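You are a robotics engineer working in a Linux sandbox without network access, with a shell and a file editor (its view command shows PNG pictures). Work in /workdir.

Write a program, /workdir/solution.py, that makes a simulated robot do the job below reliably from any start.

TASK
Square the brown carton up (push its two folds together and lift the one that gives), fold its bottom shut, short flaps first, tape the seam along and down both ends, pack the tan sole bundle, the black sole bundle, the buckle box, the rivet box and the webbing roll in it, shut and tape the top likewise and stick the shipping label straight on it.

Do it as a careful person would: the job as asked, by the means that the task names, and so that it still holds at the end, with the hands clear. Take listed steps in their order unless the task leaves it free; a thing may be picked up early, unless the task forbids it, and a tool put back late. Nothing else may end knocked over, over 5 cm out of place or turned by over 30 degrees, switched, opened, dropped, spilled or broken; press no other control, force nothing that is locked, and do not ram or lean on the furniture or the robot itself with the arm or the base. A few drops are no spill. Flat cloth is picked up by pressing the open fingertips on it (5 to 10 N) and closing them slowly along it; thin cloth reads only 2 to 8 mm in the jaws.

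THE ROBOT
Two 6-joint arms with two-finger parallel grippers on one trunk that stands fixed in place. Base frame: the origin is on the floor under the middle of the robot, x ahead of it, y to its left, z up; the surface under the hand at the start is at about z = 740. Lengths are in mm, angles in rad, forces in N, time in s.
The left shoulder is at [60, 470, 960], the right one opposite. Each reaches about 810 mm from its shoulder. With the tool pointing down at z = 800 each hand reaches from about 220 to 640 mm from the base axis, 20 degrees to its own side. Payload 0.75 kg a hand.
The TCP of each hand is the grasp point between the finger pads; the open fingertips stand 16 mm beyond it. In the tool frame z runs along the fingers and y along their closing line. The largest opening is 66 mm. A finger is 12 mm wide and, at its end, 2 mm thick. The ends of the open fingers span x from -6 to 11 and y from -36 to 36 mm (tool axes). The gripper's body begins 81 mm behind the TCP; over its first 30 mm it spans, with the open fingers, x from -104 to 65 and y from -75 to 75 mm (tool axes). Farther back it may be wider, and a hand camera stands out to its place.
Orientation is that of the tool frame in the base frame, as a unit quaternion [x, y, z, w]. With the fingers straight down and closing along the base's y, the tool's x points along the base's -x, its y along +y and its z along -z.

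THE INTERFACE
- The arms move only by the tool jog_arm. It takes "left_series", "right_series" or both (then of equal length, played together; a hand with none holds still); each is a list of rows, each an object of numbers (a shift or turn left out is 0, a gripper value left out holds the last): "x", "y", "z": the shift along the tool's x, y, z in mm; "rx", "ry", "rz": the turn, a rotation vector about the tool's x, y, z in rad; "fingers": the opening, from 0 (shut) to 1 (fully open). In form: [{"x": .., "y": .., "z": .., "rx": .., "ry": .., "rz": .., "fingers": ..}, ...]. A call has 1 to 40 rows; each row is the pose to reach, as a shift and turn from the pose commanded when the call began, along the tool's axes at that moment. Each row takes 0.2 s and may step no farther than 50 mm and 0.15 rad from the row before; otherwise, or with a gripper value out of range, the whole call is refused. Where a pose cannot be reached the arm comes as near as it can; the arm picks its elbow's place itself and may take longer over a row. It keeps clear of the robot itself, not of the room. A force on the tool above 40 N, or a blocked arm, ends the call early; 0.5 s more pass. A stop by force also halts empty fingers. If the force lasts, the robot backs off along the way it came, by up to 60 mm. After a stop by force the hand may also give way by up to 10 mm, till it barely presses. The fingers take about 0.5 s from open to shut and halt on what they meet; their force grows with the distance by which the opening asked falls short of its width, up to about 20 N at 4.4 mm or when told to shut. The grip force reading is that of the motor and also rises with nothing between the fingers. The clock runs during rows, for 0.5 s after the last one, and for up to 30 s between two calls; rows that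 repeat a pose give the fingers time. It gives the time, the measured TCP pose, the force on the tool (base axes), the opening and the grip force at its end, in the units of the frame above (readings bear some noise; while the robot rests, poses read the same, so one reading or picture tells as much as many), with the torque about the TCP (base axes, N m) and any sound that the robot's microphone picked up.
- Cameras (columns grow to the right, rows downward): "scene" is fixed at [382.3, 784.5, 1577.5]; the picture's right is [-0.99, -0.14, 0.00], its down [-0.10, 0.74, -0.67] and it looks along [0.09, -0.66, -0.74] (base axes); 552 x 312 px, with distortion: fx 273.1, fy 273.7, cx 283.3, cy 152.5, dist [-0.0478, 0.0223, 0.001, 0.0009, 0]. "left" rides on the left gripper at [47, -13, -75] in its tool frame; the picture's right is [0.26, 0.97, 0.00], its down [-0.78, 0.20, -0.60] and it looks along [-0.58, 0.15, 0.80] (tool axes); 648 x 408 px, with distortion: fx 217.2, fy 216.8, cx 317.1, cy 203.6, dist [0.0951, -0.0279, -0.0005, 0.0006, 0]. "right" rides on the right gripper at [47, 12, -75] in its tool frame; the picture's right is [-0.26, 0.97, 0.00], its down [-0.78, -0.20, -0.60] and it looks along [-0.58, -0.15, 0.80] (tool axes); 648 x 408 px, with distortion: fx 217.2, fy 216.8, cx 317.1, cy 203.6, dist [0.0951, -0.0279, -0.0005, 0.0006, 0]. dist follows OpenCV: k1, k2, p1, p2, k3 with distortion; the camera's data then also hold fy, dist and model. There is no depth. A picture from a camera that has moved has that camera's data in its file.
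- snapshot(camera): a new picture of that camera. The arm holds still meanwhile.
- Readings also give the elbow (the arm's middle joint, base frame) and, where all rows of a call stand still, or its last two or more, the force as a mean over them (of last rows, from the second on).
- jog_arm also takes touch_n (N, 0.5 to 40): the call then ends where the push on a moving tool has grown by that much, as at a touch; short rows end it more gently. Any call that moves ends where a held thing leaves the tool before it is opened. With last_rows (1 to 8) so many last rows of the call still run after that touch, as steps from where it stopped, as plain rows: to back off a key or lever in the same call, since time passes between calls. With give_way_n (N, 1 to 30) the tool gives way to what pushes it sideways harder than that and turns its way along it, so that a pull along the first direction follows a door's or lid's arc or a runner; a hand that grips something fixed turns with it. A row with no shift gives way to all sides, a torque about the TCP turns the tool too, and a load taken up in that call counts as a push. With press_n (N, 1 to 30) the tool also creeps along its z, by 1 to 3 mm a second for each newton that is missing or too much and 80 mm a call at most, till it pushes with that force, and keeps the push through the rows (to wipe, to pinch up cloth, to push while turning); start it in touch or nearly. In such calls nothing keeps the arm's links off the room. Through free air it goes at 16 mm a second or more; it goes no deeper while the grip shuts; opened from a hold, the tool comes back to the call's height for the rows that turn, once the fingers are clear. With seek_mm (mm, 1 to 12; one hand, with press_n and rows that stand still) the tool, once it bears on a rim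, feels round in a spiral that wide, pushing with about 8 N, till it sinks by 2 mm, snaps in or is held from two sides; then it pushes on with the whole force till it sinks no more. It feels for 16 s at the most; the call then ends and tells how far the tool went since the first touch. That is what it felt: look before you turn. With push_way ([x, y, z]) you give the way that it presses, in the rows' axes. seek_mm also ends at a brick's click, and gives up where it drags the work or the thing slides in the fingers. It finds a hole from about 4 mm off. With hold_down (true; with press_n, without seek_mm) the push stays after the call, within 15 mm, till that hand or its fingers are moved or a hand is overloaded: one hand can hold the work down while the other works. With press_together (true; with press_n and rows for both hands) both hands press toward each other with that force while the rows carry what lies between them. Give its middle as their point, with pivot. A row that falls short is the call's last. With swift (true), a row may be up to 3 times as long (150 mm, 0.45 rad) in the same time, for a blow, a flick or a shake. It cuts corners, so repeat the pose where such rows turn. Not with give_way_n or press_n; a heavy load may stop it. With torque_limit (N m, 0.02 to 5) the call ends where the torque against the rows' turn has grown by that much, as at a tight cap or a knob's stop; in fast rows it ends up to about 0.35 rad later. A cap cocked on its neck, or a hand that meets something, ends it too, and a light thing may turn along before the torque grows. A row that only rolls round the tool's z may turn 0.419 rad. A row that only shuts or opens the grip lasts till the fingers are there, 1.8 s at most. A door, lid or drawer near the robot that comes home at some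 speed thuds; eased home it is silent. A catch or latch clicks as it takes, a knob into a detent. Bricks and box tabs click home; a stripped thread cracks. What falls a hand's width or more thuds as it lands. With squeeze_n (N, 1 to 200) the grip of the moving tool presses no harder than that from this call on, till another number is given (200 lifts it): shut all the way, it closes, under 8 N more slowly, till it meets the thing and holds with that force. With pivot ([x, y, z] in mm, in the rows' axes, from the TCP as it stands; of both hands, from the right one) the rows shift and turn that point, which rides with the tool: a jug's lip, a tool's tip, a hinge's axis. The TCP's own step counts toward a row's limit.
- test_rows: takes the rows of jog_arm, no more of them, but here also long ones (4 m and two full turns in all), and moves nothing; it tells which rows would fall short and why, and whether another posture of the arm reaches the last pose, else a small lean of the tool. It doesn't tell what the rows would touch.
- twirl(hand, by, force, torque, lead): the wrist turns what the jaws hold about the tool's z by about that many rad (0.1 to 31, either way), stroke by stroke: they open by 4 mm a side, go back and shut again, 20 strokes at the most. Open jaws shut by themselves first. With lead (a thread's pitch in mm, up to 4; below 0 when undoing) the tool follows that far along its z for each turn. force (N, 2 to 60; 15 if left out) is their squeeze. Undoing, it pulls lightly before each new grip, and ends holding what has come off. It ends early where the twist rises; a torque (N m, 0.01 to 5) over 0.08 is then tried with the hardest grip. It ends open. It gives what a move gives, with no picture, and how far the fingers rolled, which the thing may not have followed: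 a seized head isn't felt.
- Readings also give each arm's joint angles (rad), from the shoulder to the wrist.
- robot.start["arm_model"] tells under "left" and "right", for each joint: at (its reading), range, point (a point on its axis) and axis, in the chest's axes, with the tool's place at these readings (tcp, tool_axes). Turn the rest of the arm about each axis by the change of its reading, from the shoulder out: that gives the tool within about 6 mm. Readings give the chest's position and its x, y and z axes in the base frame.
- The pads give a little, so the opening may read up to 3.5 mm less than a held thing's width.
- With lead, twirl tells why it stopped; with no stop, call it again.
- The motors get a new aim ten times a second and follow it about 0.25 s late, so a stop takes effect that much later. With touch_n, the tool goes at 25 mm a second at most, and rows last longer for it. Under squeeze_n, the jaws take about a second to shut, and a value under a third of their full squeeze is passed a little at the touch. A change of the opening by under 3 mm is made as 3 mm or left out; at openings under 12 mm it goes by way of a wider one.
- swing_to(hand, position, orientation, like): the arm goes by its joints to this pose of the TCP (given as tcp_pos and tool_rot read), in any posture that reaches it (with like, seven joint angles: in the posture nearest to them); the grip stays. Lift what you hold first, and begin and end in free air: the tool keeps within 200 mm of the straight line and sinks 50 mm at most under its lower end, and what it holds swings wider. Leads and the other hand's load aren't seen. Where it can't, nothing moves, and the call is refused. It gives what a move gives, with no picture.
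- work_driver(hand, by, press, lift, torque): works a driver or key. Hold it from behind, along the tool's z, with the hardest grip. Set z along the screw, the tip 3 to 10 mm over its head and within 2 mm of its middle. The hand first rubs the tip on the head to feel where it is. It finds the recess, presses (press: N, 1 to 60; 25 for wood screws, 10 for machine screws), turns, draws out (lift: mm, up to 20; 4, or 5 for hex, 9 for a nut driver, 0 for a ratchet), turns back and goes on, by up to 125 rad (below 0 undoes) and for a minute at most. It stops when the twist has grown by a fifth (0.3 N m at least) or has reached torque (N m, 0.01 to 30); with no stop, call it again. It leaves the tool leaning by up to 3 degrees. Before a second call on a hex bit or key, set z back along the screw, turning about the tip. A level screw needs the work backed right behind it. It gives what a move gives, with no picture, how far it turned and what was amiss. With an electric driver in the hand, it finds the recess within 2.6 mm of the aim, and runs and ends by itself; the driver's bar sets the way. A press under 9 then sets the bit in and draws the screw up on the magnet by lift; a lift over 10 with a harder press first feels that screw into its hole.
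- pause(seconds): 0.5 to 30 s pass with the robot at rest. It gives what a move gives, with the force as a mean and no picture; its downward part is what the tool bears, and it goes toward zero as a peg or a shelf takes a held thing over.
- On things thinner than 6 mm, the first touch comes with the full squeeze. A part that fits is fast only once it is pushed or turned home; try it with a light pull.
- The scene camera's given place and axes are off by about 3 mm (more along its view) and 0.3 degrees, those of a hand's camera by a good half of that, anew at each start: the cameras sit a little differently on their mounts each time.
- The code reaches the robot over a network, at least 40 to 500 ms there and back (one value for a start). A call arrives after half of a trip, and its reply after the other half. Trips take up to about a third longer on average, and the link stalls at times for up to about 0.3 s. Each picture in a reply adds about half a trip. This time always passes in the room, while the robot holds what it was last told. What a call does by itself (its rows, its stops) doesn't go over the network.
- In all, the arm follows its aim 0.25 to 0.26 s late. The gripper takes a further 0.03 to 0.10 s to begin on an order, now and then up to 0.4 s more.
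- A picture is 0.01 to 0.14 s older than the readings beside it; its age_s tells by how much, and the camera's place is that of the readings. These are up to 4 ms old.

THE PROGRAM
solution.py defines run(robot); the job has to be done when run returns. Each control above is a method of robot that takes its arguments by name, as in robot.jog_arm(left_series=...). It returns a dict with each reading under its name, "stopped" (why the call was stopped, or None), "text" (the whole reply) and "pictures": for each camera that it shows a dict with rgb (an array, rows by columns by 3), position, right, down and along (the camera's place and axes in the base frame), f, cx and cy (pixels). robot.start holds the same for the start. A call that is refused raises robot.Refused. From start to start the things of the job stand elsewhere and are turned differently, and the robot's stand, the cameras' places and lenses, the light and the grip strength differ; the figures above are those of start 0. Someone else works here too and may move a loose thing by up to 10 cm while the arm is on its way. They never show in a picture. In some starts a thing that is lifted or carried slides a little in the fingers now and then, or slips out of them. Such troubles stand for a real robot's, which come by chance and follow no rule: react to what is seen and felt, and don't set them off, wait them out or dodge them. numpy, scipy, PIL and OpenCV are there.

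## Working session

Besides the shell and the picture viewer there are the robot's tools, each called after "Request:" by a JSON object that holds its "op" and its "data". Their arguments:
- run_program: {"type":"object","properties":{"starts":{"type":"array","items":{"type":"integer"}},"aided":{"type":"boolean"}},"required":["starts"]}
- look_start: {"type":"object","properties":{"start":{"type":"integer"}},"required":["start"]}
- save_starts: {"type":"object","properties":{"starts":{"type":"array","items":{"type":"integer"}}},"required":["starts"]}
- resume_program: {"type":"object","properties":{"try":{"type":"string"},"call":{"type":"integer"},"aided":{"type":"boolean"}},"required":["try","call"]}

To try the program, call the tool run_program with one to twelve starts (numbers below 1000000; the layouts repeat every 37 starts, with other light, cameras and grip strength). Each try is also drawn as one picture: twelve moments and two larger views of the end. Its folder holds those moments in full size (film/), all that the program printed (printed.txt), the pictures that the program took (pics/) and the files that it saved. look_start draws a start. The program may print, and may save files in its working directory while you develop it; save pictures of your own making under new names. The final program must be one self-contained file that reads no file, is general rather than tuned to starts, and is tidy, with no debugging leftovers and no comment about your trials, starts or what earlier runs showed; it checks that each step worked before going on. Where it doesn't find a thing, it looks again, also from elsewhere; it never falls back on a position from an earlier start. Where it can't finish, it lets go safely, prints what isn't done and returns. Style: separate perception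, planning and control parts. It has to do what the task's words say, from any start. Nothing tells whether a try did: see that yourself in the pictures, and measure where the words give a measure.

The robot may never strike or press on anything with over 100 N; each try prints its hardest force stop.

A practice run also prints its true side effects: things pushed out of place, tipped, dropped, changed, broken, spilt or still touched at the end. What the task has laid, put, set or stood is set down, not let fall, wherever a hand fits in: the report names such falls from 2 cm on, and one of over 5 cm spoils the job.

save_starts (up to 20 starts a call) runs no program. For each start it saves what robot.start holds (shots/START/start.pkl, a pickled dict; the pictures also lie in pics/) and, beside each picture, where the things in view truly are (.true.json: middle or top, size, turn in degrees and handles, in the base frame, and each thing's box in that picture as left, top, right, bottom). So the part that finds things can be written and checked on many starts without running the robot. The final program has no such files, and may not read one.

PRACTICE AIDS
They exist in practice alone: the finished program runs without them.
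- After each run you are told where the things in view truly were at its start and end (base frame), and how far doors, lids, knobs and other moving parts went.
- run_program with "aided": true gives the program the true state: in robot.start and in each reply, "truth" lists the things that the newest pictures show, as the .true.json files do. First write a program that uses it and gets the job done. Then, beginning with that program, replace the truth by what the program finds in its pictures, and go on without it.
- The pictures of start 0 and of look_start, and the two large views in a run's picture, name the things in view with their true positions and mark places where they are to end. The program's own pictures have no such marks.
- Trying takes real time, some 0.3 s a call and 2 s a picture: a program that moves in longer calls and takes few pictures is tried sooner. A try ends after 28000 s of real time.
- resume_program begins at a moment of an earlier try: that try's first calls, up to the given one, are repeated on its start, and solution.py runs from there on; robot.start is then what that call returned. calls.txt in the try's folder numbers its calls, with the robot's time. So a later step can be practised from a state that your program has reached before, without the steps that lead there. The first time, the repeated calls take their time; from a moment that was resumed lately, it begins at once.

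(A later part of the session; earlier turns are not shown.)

```bash
cd /workdir && sed -n 1,420p src/job.py
```

```text
# ======================================================================
# Looking
# ======================================================================

SURVEY = [(380, 400, 1060, 0, 0, 0), (400, 110, 950, 20, -90, -30), (500, 110, 890, 20, -30, -30), (400, 110, 890, 0, -120, 90),
          (350, 230, 890, 40, 0, 0), (500, 350, 950, 40, -30, 120), (350, 350, 890, 40, -150, 30)]
FROM_ABOVE = [(330, 80, 180), (260, 70, 90), (330, 72, 0), (400, 75, 270)]
FROM_THE_SIDES = [{'left': (380, 35, 85), 'right': (380, 30, 110)}, dict.fromkeys(SIDE, (450, 60, 130))]


def look_from(rig, side, target, distance, elevation, azimuth):
    arm = rig.arms[side]
    obstacles = rig.bench.obstacles() + rig.arms[OTHER[side]].boxes()
    rig.travel(side, lookout(side, target, distance, elevation, azimuth, obstacles, arm.load), None if arm.holds else 66)


def survey(rig):
    """Calibrate the arms and cameras on what lies on the table, and note where it lies."""
    views = []
    for left, right in zip(range(7), (0, 4, 5, 6, 1, 2, 3)):
        rig.move(leaning('left', *SURVEY[left]), leaning('right', *SURVEY[right]), free=True, fingers=66)
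        views += [rig.look(camera) for camera in ('left', 'right', 'scene')[:2 if left % 3 else 3]]
    rig.eyes.find_rolls(views)
    found = rig.calibrate(views, search_table(views), (24, 18, 12, 8, 5, 3))
    rig.bench = Bench(found)
    for side, board in rig.bench.boards.items():
        steep = []
        for way in FROM_ABOVE[:2]:
            look_from(rig, side, place(board, (0, 0, 50)), *way)
            steep.append(rig.look(side))
        found.update(search_things(steep, BELONGS[side], rig.bench, board[:3, 3]))
        views += steep
    found['flat'] = right_way_round(views, found['flat'])
    rig.bench = Bench(rig.calibrate(views, found, (8, 5, 3, 3)))
    for name in BELONGS['left'] + BELONGS['right']:
        if name not in rig.bench.places:
            look_for(rig, name)


def look_for(rig, name):
    """Search for a thing from above its board, and then from above the table between the boards."""
    bench = rig.bench
    side = 'left' if name in BELONGS['left'] else 'right'
    board, between_boards = bench.boards[side][:3, 3], vec(bench.carton.x, bench.carton.y + 170 * SIDE[side], TABLE_Z)
    for middle, way in [(middle, way) for way in FROM_ABOVE for middle in (board, between_boards)]:
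        with suppress(Trouble):
            look_from(rig, side, middle + vec(0, 0, 50), *way)
            found = search_things([rig.look(side)], [name], bench, middle)
            if found:
                return bench.places.update(found)
    raise Trouble(f'the {name} is not to be seen')


def home_in(rig, side, name, choose_grip, opening):
    """Bring a hand down to just above a thing, watching that thing on the way; returns the chosen cant and grip."""
    bench = rig.bench
    for _ in range(4):
        if name not in bench.places:
            look_for(rig, name)
        aimed, taking = bench.places[name], choose_grip()
        expect(taking is not None, f'the hand has no room to take the {name}')
        grip = taking[0] @ taking[1]
        rig.travel(side, shift(z=105) @ aimed @ grip, opening)
        for height in (105, 45):
            rig.go(side, shift(z=height) @ bench.places[name] @ grip, speed=100, free=True)
            seen = refine([rig.look(side)], name, bench.places.pop(name))
            if seen is None:
                break
            bench.places[name] = seen
            if np.linalg.norm((seen - aimed)[:3, 3]) > 15:
                break
        else:
            return taking
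    raise Trouble(f'the {name} does not stay where it was seen')


def carton_views(rig, *sides):
    """Pictures from some hands and the fixed camera, with what the hands hold blanked."""
    held = [place(arm.pose, box) for arm in rig.arms.values() for box in arm.load]
    return [rig.look(camera).without(held) for camera in (*sides, 'scene')]


def inspect(rig):
    """Look at the carton from three sides, unless that was the last thing done; notes and returns how it stands."""
    bench = rig.bench
    if bench.seen_at == rig.reply['t']:
        return bench.carton
    for ways in FROM_THE_SIDES:
        for side, way in ways.items():
            look_from(rig, side, bench.carton.middle, *way)
        views = carton_views(rig, *SIDE)
        for expected in dict.fromkeys((bench.carton, bench.last_seen)):
            carton, agreement = find_carton([view.without(bench.things(*bench.packed)) for view in views], expected)
            if agreement > 0.58:
                bench.carton = bench.last_seen = carton
                bench.views, bench.seen_at = views, rig.reply['t']
                return carton
    raise Trouble('the carton is not to be made out')


def confirm(rig, *sides):
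    """Make sure from close by that the carton is still where it was seen."""
    for view in carton_views(rig, *sides):
        expect(card_share(view.without(rig.bench.things()), rig.bench.carton) > 0.6, 'the carton has moved')


# ======================================================================
# Handling
# ======================================================================

NO_PUSH = dict.fromkeys(SIDE, (0, 0, 0))


def make_way(rig, side, T):
    """Take a hand away if it is near where the other one is to go."""
    if gap(np.concatenate([hand_points(T, 66), hand_points(T @ shift(z=-55), 66)]), rig.arms[side].boxes()) < 30:
        rig.travel(side, home(side))


def approach(rig, poses, width):
    """Bring both hands, one after the other, to poses in free air beside the carton."""
    make_way(rig, 'right', poses['left'])
    for side in SIDE:
        rig.travel(side, poses[side], width)
    rig.settle(*SIDE)
    confirm(rig, *SIDE)


def pinch(rig, side, T, opening=30.0):
    """Go to a flap and shut the fingers on it."""
    rig.travel(side, T @ shift(z=-52), opening)
    rig.settle(side)
    confirm(rig, side)
    rig.go(side, T, speed=80, free=True)
    rig.grip(**{side: 0})
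    expect(1.2 < rig.arms[side].width < 6, f'the {side} hand has missed the flap')


def release(rig, *sides, opening=18.0, back=50.0):
    """Open the fingers and draw them back."""
    rig.set_down = {}
    rig.grip(**dict.fromkeys(sides, opening))
    rig.move(**{side: rig.arms[side].goal @ shift(z=-back) for side in sides}, speed=100, push=NO_PUSH)


def shift_flat(rig, goal, force=6.0):
    """Take the flat carton between the hands by two opposite edges and slide it to another place."""
    bench = rig.bench
    way = sliding_way(bench.carton, goal)
    boards = [board_solid(side, T) for side, T in bench.boards.items()]
    lift = 16 * any(gap(np.concatenate(stage.solids()), boards) < 1 for stage in way[1:])
    shares = [{side: [(side, turn, along, lean) for lean in (0, 20, -20, 35, -35)] for side in SIDE}
              for turn in (0, -90, 90, 180) for along in ((0,) if lift else (0, -35, 35, -75, -110))]
    hands = choose_both(shares, lambda option: [edge_hook(option[0], stage, *option[1:]) for stage in way],
                        [bench.obstacles('carton')] * len(way), dict.fromkeys(SIDE, 66), 10, 'shift the carton')

    def both(stages, off=0.0, up=0.0):
        return {side: [shift(z=up) @ edge_hook(side, stage, *hands[side][1:], off) for stage in stages] for side in SIDE}

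    def pushes(stage):
        return {side: place(rz(stage.yaw + hands[side][1]), (0, -SIDE[side] * force, 0)) for side in SIDE}

    def at(stage, off, up):
        return {side: poses[0] for side, poses in both([stage], off, up).items()}

    approach(rig, at(way[0], 10, 40), 66)
    rig.move(**at(way[0], 10, 16), speed=80, free=True)
    rig.rehearse(at(way[0], 12, 3), at(way[0], 5, 0))
    rig.move(**at(way[0], -1, 0), speed=15)
    rig.move(**at(way[0], -1, 0), push=pushes(way[0]))
    for stage in way:
        rig.move(**at(stage, -1, lift), speed=60, push=pushes(stage))
    bench.carton = goal
    rig.move(**at(goal, -1, 0), speed=30)
    rig.move(**at(goal, 7, 0), speed=40, push=NO_PUSH)
    rig.move(**at(goal, 8, 40))


def open_tube(rig):
    """Push the two folds together, lift the right one, and bend the tube far past square so that it stays open."""
    tube, left, right = rig.bench.carton, rig.arms['left'], rig.arms['right']
    slide, shear = np.clip((tube.y + 170) / 138, 0.5, 1), max(tube.shear, 2)
    C = tube.frame @ shift(y=slide * WIDTH * (1 - cos(shear)))

    def hooks(back_off, up=0.0):
        return {side: shift(z=up) @ T for side, T in zip(SIDE, opening_stage(C, shear, heights, slide, back_off))}

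    def span():
        return np.linalg.norm(place(left.pose, (0, 33, TIP)) - place(right.pose, (0, -33, TIP)))

    def follow(angles, forces, speed, rows=2):
        for angle, force in zip(angles, forces):
            if angle >= shear:
                L, R, way = opening_stage(C, angle, heights, slide)
                rig.move(L, R, speed=speed, rows=rows, push={'left': -force * way * (1, 1, 0), 'right': force * way})

    wide = np.clip(hook_room(rig.bench, tube), 7, 13)
    for heights in ((2, 8.5), (1.5, 10), (1, 7), (3, 8.5)):
        approach(rig, hooks(wide, 40), 66)
        rig.move(**hooks(wide, 16), speed=80, free=True)
        rig.rehearse(hooks(wide, 3), hooks(5))
        rig.move(**hooks(-1.5), speed=12)
        follow((shear,), (8,), 10, rows=5)
        before = span()
        if abs(before - np.hypot(LENGTH + WIDTH * cos(shear), WIDTH * sin(shear))) < 8:
            follow((4, 6, 10, 13, 16, 23, 30), (12, 16, 18, 18, 17, 16, 15), 40)
            if shear > 15 or before - 25 < span() < before - 3:
                break
            follow((16, 10, shear), (12, 10, 4), 40)
        rig.move(**{side: [hooks(5)[side], hooks(wide, 40)[side]] for side in SIDE}, speed=40, push=NO_PUSH)
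    else:
        raise Trouble('neither fold gives')
    follow((45, 60, 72, 82), (15, 14, 12, 10), 60)
    C = C @ shift(y=9 - slide * WIDTH * (1 - cos(82)))
    farthest = max([96] + [angle for angle in range(96, 135, 2) if inverse('right', shift(12, 12) @ notch(C, angle))])

    def lean_on(angle, down, across, **other_hand):
        pushes = {'right': place(rz(tube.yaw), (0, across, -down)), **dict.fromkeys(other_hand, (0, 0, 0))}
        rig.move(right=notch(C, min(angle, farthest)), **other_hand, speed=50, rows=3, push=pushes)

    lean_on(88, 20, 7)
    lean_on(96, 20, 6, left=shift(*place(rz(tube.yaw), (0, 12, 4))) @ left.goal @ shift(z=-25))
    rig.bench.carton = Tube(*C[:2, 3], tube.yaw, 96)
    rig.travel('left', home('left'))
    rig.bench.carton = rig.bench.carton.changed(shear=56)
    for stage in ((106, 16, 4), (118, 12, 3), (134, 11, 2)):
        lean_on(*stage)
    rig.wait(5)
    for stage in ((115, 8, 1), (95, 6, 1), (75, 4, 1), (60, 2, 0), (48, 0, 0)):
        lean_on(*stage)
    rig.go('right', [shift(y=-10, z=up) @ right.goal for up in (15, 90)], free=True)


def stand_carton(rig, spot):
    """Take the empty carton by a long flap and stand it where another one stands; a lying tube opens further as it hangs."""
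    bench, carton = rig.bench, rig.bench.carton
    lying = isinstance(carton, Tube)
    hanging = carton.changed(shear=max(carton.shear, 80)) if lying else carton
    goal = spot.changed(carton.flaps, shear=hanging.shear)

    def way(option):
        name, grip, swerve = option
        about = shift(*place(inv(hanging.crease(name)), hanging.middle))
        start, end = (stage.crease(name) @ about for stage in (carton, goal))
        high = shift(z=930 - start[2, 3] if lying else 15) @ start, shift(z=45 if lying else 15) @ end
        stages = [turned(between(*high, share, 0), swerve * sin(180 * share)) for share in np.linspace(0, 1, 16 if lying else 4)]
        return [on_flap(carton, name, ry(-9 * lying) @ grip)] + [T @ inv(about) @ ry(carton.flaps[name]) @ grip
                                                                 for T in stages + [shift(z=8) @ end, shift(z=-2) @ end]]

    def checked(option):
        poses = way(option)
        return [poses[0] @ shift(z=-52), *poses, poses[-1] @ shift(z=-50)]

    def grips(side):
        return [(name, grip, SIDE[side] * (tilt - 15) * lying) for tilt in (25, 35, 15, 45, 55) for name in (('back',) if lying else LONG)
                for along in ((45, 15, -15, -45) if lying else (0,)) for grip in flap_grips(carton, name, side, along * SIDE[side], 44, (tilt,))]

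    obstacles = [bench.obstacles()] * 2 + [bench.obstacles('carton')] * 19
    side, option = choose_hand({side: grips(side) for side in ('right', 'left')}, checked, obstacles, 54, 'take the carton')
    poses = way(option)
    rig.travel(OTHER[side], home(OTHER[side]))
    pinch(rig, side, poses[0], 54 if lying else 40)
    rig.set_down = {side: poses[1::-1]}
    rig.go(side, poses[1:-2], speed=120, free=True)
    rig.set_down, bench.carton = {side: poses[-2:]}, goal
    expect(rig.arms[side].width > 1.2, 'the carton has slipped from the fingers')
    rig.go(side, poses[-2], speed=50)
    rig.go(side, poses[-1], speed=25)
    release(rig, side, opening=30)


def bend(rig, angles, rest, force, alongs=(0,), width=0.0):
    """Push the long flaps, one with each hand, to some angles in turn; they are expected to come to rest at `rest`."""
    carton = rig.bench.carton
    strokes = list(zip([carton.flaps] + [dict.fromkeys(LONG, angle) for angle in angles], angles))

    def stroke(start, end, shares):
        way = np.sign(end - start['front'])
        return [(carton.changed({name: start[name] + k * (end - start[name]) for name in LONG}), way) for k in shares]

    def pose(stage, option, off=0.0):
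        (bent, way), (name, along, pointing) = stage, option
        return pressing(bent, name, bent.flaps[name], pointing, way, along, off=off, width=width)

    def both(stages, off=0.0):
        return {side: [pose(stage, hands[side], off)[0] for stage in stages] for side in SIDE}

    checked = [stage for start, end in strokes for stage in stroke(start, end, (0, 0.5, 1))]
    shares = [{side: [(name, along, T) for T in (astride() if width else pointings((15, 30, 45)))] for side, name in zip(SIDE, order)}
              for along in alongs for order in (LONG, LONG[::-1])]
    hands = choose_both(shares, lambda option: [pose(stage, option, 14)[0] for stage in checked],
                        [rig.bench.obstacles('carton') + bent.solids() for bent, _ in checked],
                        dict.fromkeys(SIDE, width), what='bend the flaps')
    approach(rig, {side: pose(checked[0], hands[side], 14)[0] for side in SIDE}, width)
    for start, end in strokes:
        stages = stroke(start, end, np.linspace(0, 1, 5))
        rig.move(**both(stages[:1]), speed=40, push=NO_PUSH)
        rig.move(**both(stages[1:]), speed=60, push={side: force * pose(stages[-1], hands[side])[1] for side in SIDE})
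        rig.wait(2.5)
    rig.bench.carton = carton.changed(dict.fromkeys(LONG, rest))
    back = [(bent, stages[0][1]) for bent, _ in stroke(dict.fromkeys(LONG, end), rest, (0.5, 1))]
    rig.move(**both(back, 10), speed=90, push=NO_PUSH)


def fold_short_flap(rig, name):
    """Bend a short flap well in while the other hand steadies the carton by its front flap."""
    bench, carton, holder = rig.bench, rig.bench.carton, OTHER[name]
    grip = choose(holder, [on_flap(carton, 'front', G) for G in flap_grips(carton, 'front', holder, 60, 50, (35, 50))],
                  lambda T: [T @ shift(z=-55), T], bench.obstacles(), 30, what='hold the front flap')
    near = towards_end(carton, name, 'front')
    arc = [(carton.flaps[name], 55)] + [(angle, np.interp(angle, (25, 90), (55, 32)))
                                        for angle in (15, 30, 50, 70, 90, 110, 128) if angle > min(carton.flaps[name], 80)]

    def pose(option, angle, along, off=0.0):
        tilt, roll = option
        pointing = rx(roll) @ ry(SIDE[name] * tilt) @ tool((0, 0, 0), (0, 0, -1), (0, -1, 0))
        return pressing(carton, name, angle, pointing, 1, near * along, 52, off)

    pointing = choose(name, [(tilt, roll) for tilt in (15, 30, 45) for roll in (18, 12)],
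                      lambda option: [pose(option, *stage)[0] for stage in arc],
                      bench.obstacles(name) + hand_boxes(grip, 0), 0, what='fold its short flap')
    make_way(rig, name, grip)
    pinch(rig, holder, grip)
    rig.travel(name, pose(pointing, *arc[0], 20)[0], 0)
    rig.settle(name)
    rig.go(name, [pose(pointing, *stage)[0] for stage in arc[:-3]], speed=60)
    rig.go(name, [pose(pointing, *stage)[0] for stage in arc[-3:]], speed=60, push={name: 10 * pose(pointing, *arc[-1])[1]})
    rig.wait(2.5)
    rig.go(name, [pose(pointing, *stage)[0] for stage in ((105, 32), (80, 32), (50, 32))], speed=90, push=NO_PUSH)
    release(rig, holder)
    bench.carton = carton.changed({name: 73.0}, shear=88.0)


def fold_long_flaps(rig, goal):
    """Hold the short flaps down, fold the long ones over them, and take the carton by them to another place."""
    bench, carton = rig.bench, rig.bench.carton
    way = [carried(carton, goal, share) for share in (1 / 3, 2 / 3, 1)]
    first, grips, angles, wedging = plan_long_flaps(bench, way)
    second = OTHER[first]

    def rolled(side, angle=None, stage=carton, lift=0.0):
        return shift(z=lift) @ on_flap(stage, LONG_FLAP[side], grips[side], angle)

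    def roll(side, start, end, stage=carton):
        rig.go(side, [rolled(side, angle, stage) for angle in np.linspace(start, end, int(abs(end - start) / 15) + 2)[1:]], speed=60)

    make_way(rig, second, rolled(first))
    pinch(rig, first, rolled(first))
    if wedging:
        rig.travel(second, wedge(carton, *wedging, 60), 56)
        rig.go(second, wedge(carton, *wedging, 32), free=True)
        rig.settle(second)
        rig.go(second, wedge(carton, *wedging, -18), speed=40)
        roll(first, carton.flaps[LONG_FLAP[first]], 45)
        rig.go(second, wedge(carton, *wedging, 70), speed=100, fingers=40)
    roll(first, 45, angles[first])
    bench.carton = carton.changed({LONG_FLAP[first]: angles[first], 'left': 85, 'right': 85})
    pinch(rig, second, rolled(second))
    roll(second, carton.flaps[LONG_FLAP[second]], angles[second])
    rig.set_down = {side: rolled(side, angles[side]) for side in SIDE}
    rig.move(**{side: rolled(side, angles[side], lift=10) for side in SIDE}, speed=40,
             push=dict.fromkeys(SIDE, (0, 0, 0.5 if carton.legs else 3.0)))
    rig.move(**{side: [rolled(side, angles[side], stage, 10) for stage in way] for side in SIDE}, speed=100)
    rig.set_down, bench.carton = {}, goal.changed({'front': 37, 'back': 37, 'left': 85, 'right': 85})
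    rig.move(**{side: rolled(side, angles[side], goal) for side in SIDE}, speed=40, push=NO_PUSH)
    for side in SIDE:
        roll(side, angles[side], 70, goal)
    rig.wait(2)
    for side, angle in (('left', 46), ('right', 38)):
        roll(side, 70, angle, goal)
        release(rig, side, opening=22, back=40)


def flip(rig, goals, force=8.0):
    """Take the carton between the hands by two opposite corners, roll it half a turn and stand it on its taped bottom."""
    bench, carton = rig.bench, rig.bench.carton
    plans = []
    for goal in goals:
        plans.append((goal, *plan_flip(bench, carton, goal)))
        if plans[-1][-1] > 0.35:
            break
    goal, stages, hands, comfort = max(plans, key=lambda plan: plan[-1])
    expect(comfort > 0, 'the hands have no room to turn the carton over')
    start, end = stages[0][0], stages[-1][0]

    def both(stages, off=0.0):
        return {side: [flipping(carton, stage, hands[side], off) for stage in stages] for side in SIDE}

    def pushes(stage):
        return {side: -SIDE[side] * force * stage[0][:3, 0] + vec(0, 0, 0.6) for side in SIDE}

    approach(rig, {side: poses[0] for side, poses in both(stages[:1], 30).items()}, 66)
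    rig.move(**both(stages[:1]), speed=40)
    rig.move(**both(stages[:1]), push=pushes(stages[0]))
    expect(abs((rig.arms['left'].lag - rig.arms['right'].lag) @ start[:3, 0]) < 18, 'the hands have missed the corners')
    for k in (2, 4, 6, 8):
        rig.set_down = both(stages[k - 1::-1] if k < 6 else stages[k - 1:])
        bench.carton = carton if k < 6 else goal
        rig.move(**both(stages[k - 1:k + 1]), speed=100, push=pushes(stages[k]))
    rig.set_down = both(stages[-1:])
    rig.move(**both([(shift(z=12) @ end, 180)]), speed=80)
    rig.set_down = {}
    rig.move(**both([(shift(z=-2) @ end, 180)]), speed=25)
    rig.move(**both(stages[-1:], 30), speed=60, push=NO_PUSH)


GRIP_WIDTHS = {'tan sole bundle': 38, 'black sole bundle': 34, 'buckle box': 47, 'rivet box': 41, 'webbing roll': 53, 'gun': 22}


def pick_up(rig, side, name, choose_grip, opening, squeeze):
    bench, arm = rig.bench, rig.arms[side]
    cant, grip = home_in(rig, side, name, choose_grip, opening)
    T = bench.places[name] @ cant @ grip
    rig.go(side, shift(z=30) @ T, speed=60, free=True)
    rig.settle(side)
    rig.go(side, T, speed=60, free=True)
    expect(np.linalg.norm(arm.lag) < 9, f'the fingers have landed on the {name}')
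    rig.grip(squeeze, **{side: 0})
```

```bash
cd /workdir && sed -n 420,810p src/job.py
```

```text
    rig.grip(squeeze, **{side: 0})
    expect(abs(arm.width - GRIP_WIDTHS[name]) < 7, f'the fingers have missed the {name}')
    arm.carry(name, inv(grip))
    del bench.places[name]
    rig.go(side, shift(z=48) @ T, speed=60)


def check_hold(rig, side):
    rig.look(side)


def put_back(rig, side):
    """Lay the gun, or one of the goods, down where it was taken from."""
    arm = rig.arms[side]
    T = arm.taken_at
    rig.travel(side, shift(z=45) @ T)
    rig.settle(side)
    rig.go(side, shift(z=8) @ T, speed=50, free=True)
    rig.go(side, shift(z=-3) @ T, speed=20)
    rig.bench.places[arm.holds] = T @ arm.held
    arm.carry()
    rig.go(side, T, rows=2)
    rig.grip(**{side: min(66, arm.width + 24)})
    rig.go(side, shift(z=50) @ T, speed=80)


def put_in(rig):
    """Set what the right hand holds down in the carton."""
    bench, arm, name = rig.bench, rig.arms['right'], rig.arms['right'].holds
    way = packing_way(bench, name, inv(arm.held))
    rig.travel('right', way[0])
    rig.settle('right')
    confirm(rig, 'right')
    rig.go('right', way[1:3], speed=100, free=True)
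    rig.go('right', way[3], speed=30)
    expect(arm.width > 15, f'the {name} has slipped from the fingers')
    arm.carry()
    rig.grip(right=min(66, arm.width + 14))
    bench.packed[name] = inv(bench.carton.rim) @ slot(bench.carton, name)
    rig.go('right', [way[3] @ shift(z=-25), way[0]], free=True)
    rig.look('right')


def hold_down(rig, T, force=17.0):
    """Lean on the carton's top with the right fingertips, so that it does not slide."""
    rig.set_down = {'right': [shift(z=8) @ T, shift(z=60) @ T]}
    rig.go('right', shift(z=12) @ T, speed=40)
    rig.go('right', T, speed=30)
    rig.go('right', T, push={'right': (0, 0, -force)})


def lift_off(rig, *way):
    """Take the right hand off the carton and on by a shift in the rim's frame."""
    T, rig.set_down = rig.arms['right'].goal, {}
    rig.go('right', shift(z=8) @ T, speed=40, push=NO_PUSH)
    rig.go('right', shift(*rig.bench.carton.rim[:3, :3] @ way) @ T)


def steady(rig, T):
    """Bring the shut right hand in from the side and hold the carton down with it."""
    rig.travel('right', shift(*rig.bench.carton.rim[:3, :3] @ (0, -30, 50)) @ T, 0)
    hold_down(rig, T)


class Taping:
    """Runs the gun up the right end, along the seam and down the left end while the right hand holds the carton.

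    The tape rips audibly as it comes off the roll and snaps as it is cut."""

    WALL, TOP = LENGTH / 2 + CARD + ROLLER, ROLLER + 2.5

    def __init__(self, rig):
        self.rig, self.bench, self.rim = rig, rig.bench, rig.bench.carton.rim

    def at(self, along, height, lean):
        return self.rim @ gun_at(along, height, lean) @ inv(self.rig.arms['left'].held)

    def lag(self):
        """How far the roller is from where it was sent, in the rim's frame."""
        arm = self.rig.arms['left']
        return ((arm.pose - arm.goal) @ arm.held)[:3, 3] @ self.rim[:3, :3]

    def roll(self, stations, speed, forward=0.0, up=0.0):
        """Take the roller through (along, height, lean) with a push; returns what was heard."""
        self.rig.go('left', [self.at(*station) for station in stations], speed=speed,
                    push={'left': self.rim[:3, :3] @ (forward, 0, up)})
        return self.rig.reply['text']

    def press_on_end(self, along, height, lean, forward, up=0.0):
        """Set the roller on an end wall and go on until tape comes off; returns how far along that was."""
        self.roll([(along, height, lean)], 20)
        for along in along + np.sign(forward) * vec(0, 4, 8):
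            if 'rip' in self.roll([(along, height, lean)], 20, forward, up):
                break
        return along

    def shut_flaps(self):
        ahead = choose('right', [self.rim @ shift(along, 0, 5) @ rz(42) @ tool((0, 0, 0), (sin(tilt), 0, -cos(tilt)), (1, 0, 0))
                                 for tilt in (42, 52) for along in (70, 50)],
                       lambda T: [shift(z=70) @ T, T], self.bench.obstacles('carton'), 66, what='hold the flaps down')
        self.rig.travel('right', shift(z=70) @ ahead, 66)
        self.rig.settle('right')
        confirm(self.rig, 'right')
        hold_down(self.rig, ahead)
        self.bench.carton = self.bench.carton.changed(dict.fromkeys(WALLS, 90.0))

    def up(self):
        self.rig.travel('left', self.at(-150, -43, 0))
        self.rig.go('left', self.at(-138, -43, 0), speed=40, free=True)
        self.rig.settle('left')
        check_hold(self.rig, 'left')
        wall = self.press_on_end(-self.WALL, -43, 0, 9)
        self.roll([(wall, -20, 0)], 30, 9, 2)
        self.roll([(wall, 2, 0)], 30, 6, 2)
        self.roll([(-121, 12, 2), (-112, 18, 4)], 25, 2)
        for along in (-96, -84):
            self.roll([(along, 19, 5)], 30)
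            self.roll([(along, self.TOP, 5)], 25, 0, -9)
            self.roll([(-70, self.TOP, 5)], 30, 0, -10)
            if self.lag()[0] > -18:
                return
            self.roll([(-108, 24, 5)], 40)
        raise Trouble('the roller does not get over the edge')

    def along(self):
        passing = [box for along in (-75, -20, 40) for box in boxes_of('gun', self.rim @ gun_at(along, 14, 8))]
        beside = choose('right', steadying(self.bench.carton), lambda T: [T], self.bench.obstacles() + passing, 0, 20, 'hold the carton')
        lift_off(self.rig, 10, -120, 25)
        steady(self.rig, beside)
        self.roll([(0, self.TOP, 10), (90, self.TOP, 35)], 50, 0, -9)
        self.roll([(108, self.TOP, 60)], 30, 0, -8)

    def down(self):
        self.roll([(120, 11, 74)], 25, 0, -5)
        for wall in self.WALL + vec(0, 10, 20):
            self.roll([(wall + 8, 6, 77), (wall + 8, -12, 77)], 30)
            if self.lag()[2] < 12:
                break
        wall = self.press_on_end(wall, -12, 77, -10, -2)
        self.roll([(wall, -36, 77)], 15, -10, -2)
        self.roll([(wall, -36, 50)], 40, -5)
        for lean in (42, 36, 30, 24):
            if 'snap' in self.roll([(wall + 0.4 * (44 - lean), -37, lean)], 25, -6):
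                break
        self.roll([(wall + 30, -37, lean)], 40)

    def run(self):
        for stage in (self.shut_flaps, self.up, self.along, self.down):
            stage()
        lift_off(self.rig, 0, -30, 50)


def peel_label(rig):
    """Pinch the label's loose end and draw it off its feeder."""
    bench, arm = rig.bench, rig.arms['left']
    seen = None
    if 'label' in bench.places:
        look_from(rig, 'left', bench.places['label'][:3, 3], 190, 70, 180)
        seen = refine([rig.look('left')], 'label', bench.places.pop('label'))
    if seen is None:
        look_for(rig, 'label')
    bench.feeder = E = bench.places.setdefault('label', seen)
    rig.travel('left', E @ LABEL_GRIP @ shift(z=-45), 24)
    rig.settle('left')
    rig.go('left', E @ LABEL_GRIP, speed=40, free=True)
    rig.settle('left')
    rig.grip(left=0)
    arm.carry('label', inv(LABEL_GRIP) @ shift(-44) @ ry(24) @ shift(44))
    del bench.places['label']
    rig.go('left', [E @ shift(back, 0, up) @ LABEL_GRIP for back, up in ((-15, 4), (-35, 12), (-55, 30), (-70, 55), (-70, 100))],
           speed=30)


def lay_label(rig):
    """Set the hanging label's free end on the carton's top, lay the rest down after it and slip the fingers out."""
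    carton, arm = rig.bench.carton, rig.arms['left']
    rig.travel('left', label_at(carton, -25, 115, 20))
    rig.go('left', label_at(carton, -25, 100, 20), free=True)
    rig.settle('left')
    confirm(rig, 'right')
    rig.go('left', [label_at(carton, *station) for station in ((-25, 78, 20), (-37, 60, 20), (-48, 38, 20), (-54, 22, 22), (-56, 12, 24))],
           speed=30)
    arm.carry()
    rig.go('left', label_at(carton, -56, 17, 24), fingers=14, rows=4)
    rig.go('left', label_at(carton, -76, 17, 24), speed=20)
    rig.go('left', label_at(carton, -100, 30, 24), speed=30)


def wipe_label(rig, label, force=5.0):
    """Stroke the label down with the shut fingertips, from its middle towards its ends, while the carton is held."""
    lanes = [[(0, across), (way * 52, across)] for across in (0, 15, -15, 30, -30) for way in (1, -1)]

    def pose(pointing, spot, off=0.0):
        return touching(pointing, place(label, (*spot, 0)), vec(0, 0, -1), off)

    beside = choose('right', steadying(rig.bench.carton), lambda T: [T], rig.bench.obstacles(), 0, 20, 'hold the carton')
    pointing = choose('left', pointings((0, 15, 30)), lambda pointing: [pose(pointing, lane[1], 12) for lane in lanes[-4:]],
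                      rig.bench.obstacles() + hand_boxes(beside, 16), 0, what='wipe the label')
    make_way(rig, 'left', beside)
    steady(rig, beside)
    rig.travel('left', pose(pointing, (0, 0), 25), 0)
    rig.go('left', pose(pointing, (0, 0)), speed=30)
    rig.go('left', pose(pointing, (0, 0)), push={'left': (0, 0, -force)})
    rig.go('left', [pose(pointing, spot) for lane in lanes for spot in (*lane, lane[0])], speed=70)
    rig.go('left', pose(pointing, lanes[-1][0], 30), speed=60, push=NO_PUSH)
    lift_off(rig, 0, -30, 50)


# ======================================================================
# The job.  Each step begins with a look, so that it can be taken up again after trouble.
# ======================================================================

def square_up(rig):
    bench = rig.bench
    tube = inspect(rig) if rig.again else bench.carton
    if isinstance(tube, Tube) and tube.shear < 40:
        for _ in range(4):
            goal = opening_place(bench, tube)
            if tube.shear > 8 or tube.near(goal, 18, 8) and hook_room(bench, tube) > min(5, hook_room(bench, goal) - 4):
                break
            shift_flat(rig, goal)
            tube = inspect(rig)
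        open_tube(rig)
        expect(inspect(rig).shear > 35, 'the tube has fallen flat again')
    if isinstance(bench.carton, Tube):
        stand_carton(rig, folding_place(bench, Carton(0, 0, 0, 80)))
        expect(not isinstance(inspect(rig), Tube), 'the carton has not been stood up')


def put_in_place(rig, spot):
    """See to it that the empty carton stands at a place."""
    for _ in range(2):
        if not inspect(rig).near(spot, 12, 6):
            stand_carton(rig, spot)


def take_to_taping(rig):
    """See to it that the long flaps are folded and the carton stands where the gun can follow its seam."""
    carton = inspect(rig)
    goal = taping_place(rig.bench, carton)
    if min(carton.flaps[name] for name in LONG) < 25 or not carton.near(goal, 30, 9):
        fold_long_flaps(rig, goal)
        expect(min(inspect(rig).flaps[name] for name in LONG) > 25, 'a long flap has sprung back')


def fold_shut(rig):
    bench = rig.bench
    if max(inspect(rig).flaps[name] for name in LONG) < 25 and not bench.packed:
        put_in_place(rig, folding_place(bench, bench.carton))
    for name in SHORT:
        flaps = inspect(rig).flaps
        if flaps[name] < 50:
            if rig.again or not all(-14 < flaps[long] < 3 for long in LONG):
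                bend(rig, (20, -15), -4, 4, width=54)
                inspect(rig)
            rig.again = False
            fold_short_flap(rig, name)
            expect(inspect(rig).flaps[name] > 50, f'the {name} short flap has sprung back')
    take_to_taping(rig)


def bare_spots(rig):
    """How many places along the seam and down its ends show no tape, and how many show some."""
    carton = inspect(rig)
    contrasts = tape_contrasts(rig.bench.views, carton)
    return np.sum(contrasts < 0.2), np.sum(contrasts >= 0.2)


def is_shut(rig):
    return min(inspect(rig).flaps[name] for name in LONG) > 75 and bare_spots(rig)[1] > 1


def tape_seam(rig):
    bench = rig.bench
    for _ in range(2):
        if not is_shut(rig):
            bench.carton = bench.carton.changed({name: min(bench.carton.flaps[name], 52) for name in LONG})
            take_to_taping(rig)
            if min(inspect(rig).flaps[name] for name in LONG) < 47:
                bend(rig, (92,), 51, 7, (35, -35))
                inspect(rig)
        elif not bare_spots(rig)[0]:
            return
        if not rig.arms['left'].holds:
            pick_up(rig, 'left', 'gun', lambda: (np.eye(4), GUN_GRIP), 46, 200)
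        Taping(rig).run()
        put_back(rig, 'left')
    expect(is_shut(rig), 'the tape does not hold the seam')
    if bare_spots(rig)[0]:
        print('Not done: the tape seems to leave a part of a seam bare')


def turn_over(rig):
    carton = inspect(rig)
    if carton.legs:
        spot = packing_place(rig.bench)
        flip(rig, [spot] + [free_place(rig.bench, spot, (x, -45, yaw)) for yaw in (90, 102, 114) for x in (380, 420)])
        expect(not inspect(rig).legs, 'the carton has not been turned over')


def open_wide(rig):
    put_in_place(rig, packing_place(rig.bench))
    if max(inspect(rig).flaps[name] for name in LONG) > -32:
        bend(rig, (-80,), -41, 6, width=36)
        expect(max(inspect(rig).flaps[name] for name in LONG) < -28, 'the long flaps have sprung back')


def pack(rig):
    bench = rig.bench
    if rig.again:
        inspect(rig)
    rig.travel('left', home('left'))
    for name in GOODS:
        if name not in bench.packed:
            if not rig.arms['right'].holds:
                pick_up(rig, 'right', name, lambda: packing_grip(bench, name, bench.carton)[0], 66, 12)
            put_in(rig)


def label_on_top(rig):
    """The label's pose on the carton's top, or None."""
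    carton = inspect(rig)
    return refine(rig.bench.views, 'label', carton.rim @ shift(-5, LABEL_ACROSS - 2, CARD / 2), (16, 10, 6, 3))


def stick_label(rig):
    label = label_on_top(rig)
    if label is None:
        if not rig.arms['left'].holds:
            peel_label(rig)
        lay_label(rig)
        label = label_on_top(rig)
    expect(label is not None, 'the label is not on the carton')
    wipe_label(rig, label)
    label = label_on_top(rig)
    if label is None or abs(wrap(heading(label) - rig.bench.carton.yaw, 180)) > 6:
        print('Not done: the label does not seem to be straight')


def clear_hands(rig):
    for side in SIDE:
        rig.travel(side, home(side))


def recover(rig):
    """After trouble: set down what the hands hold, but for the label, and draw them back."""
    way_down, rig.set_down = rig.set_down, {}
    with suppress(Trouble):
        if len(way_down) < 2:
            rig.move(**{side: arm.goal for side, arm in rig.arms.items()}, push={side: (0, 0, 0) for side in SIDE if side not in way_down})
        if way_down:
            rig.move(**way_down, speed=60, push=NO_PUSH if len(way_down) == 1 else None)
    for side, arm in reversed(rig.arms.items()):
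        if arm.holds in GRIP_WIDTHS and arm.width < 12:
            arm.carry()
        with suppress(Trouble):
            if arm.holds in GRIP_WIDTHS:
                put_back(rig, side)
            elif not arm.holds:
                release(rig, side, opening=min(66, arm.width + 16))


STEPS = [('finding the things', survey), ('squaring the carton up', square_up), ('folding the bottom shut', fold_shut),
         ('taping the bottom', tape_seam), ('turning the carton over', turn_over), ('opening the top wide', open_wide),
         ('packing the goods', pack), ('shutting the top', fold_shut), ('taping the top', tape_seam),
         ('sticking the label on', stick_label)]


def carry_out(rig, step, tries=4):
    for attempt in range(tries):
        try:
            rig.again = attempt > 0
            step(rig)
            return True
        except Trouble as trouble:
            print(f'Trouble: {trouble}')
            recover(rig)
    return False


def run(robot):
    rig = Rig(robot)
    for done, (_, step) in enumerate(STEPS):
        if not carry_out(rig, step):
            print('Not done:', ', '.join(what for what, _ in STEPS[done:]))
            break
    if rig.bench:
        carry_out(rig, clear_hands)
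```

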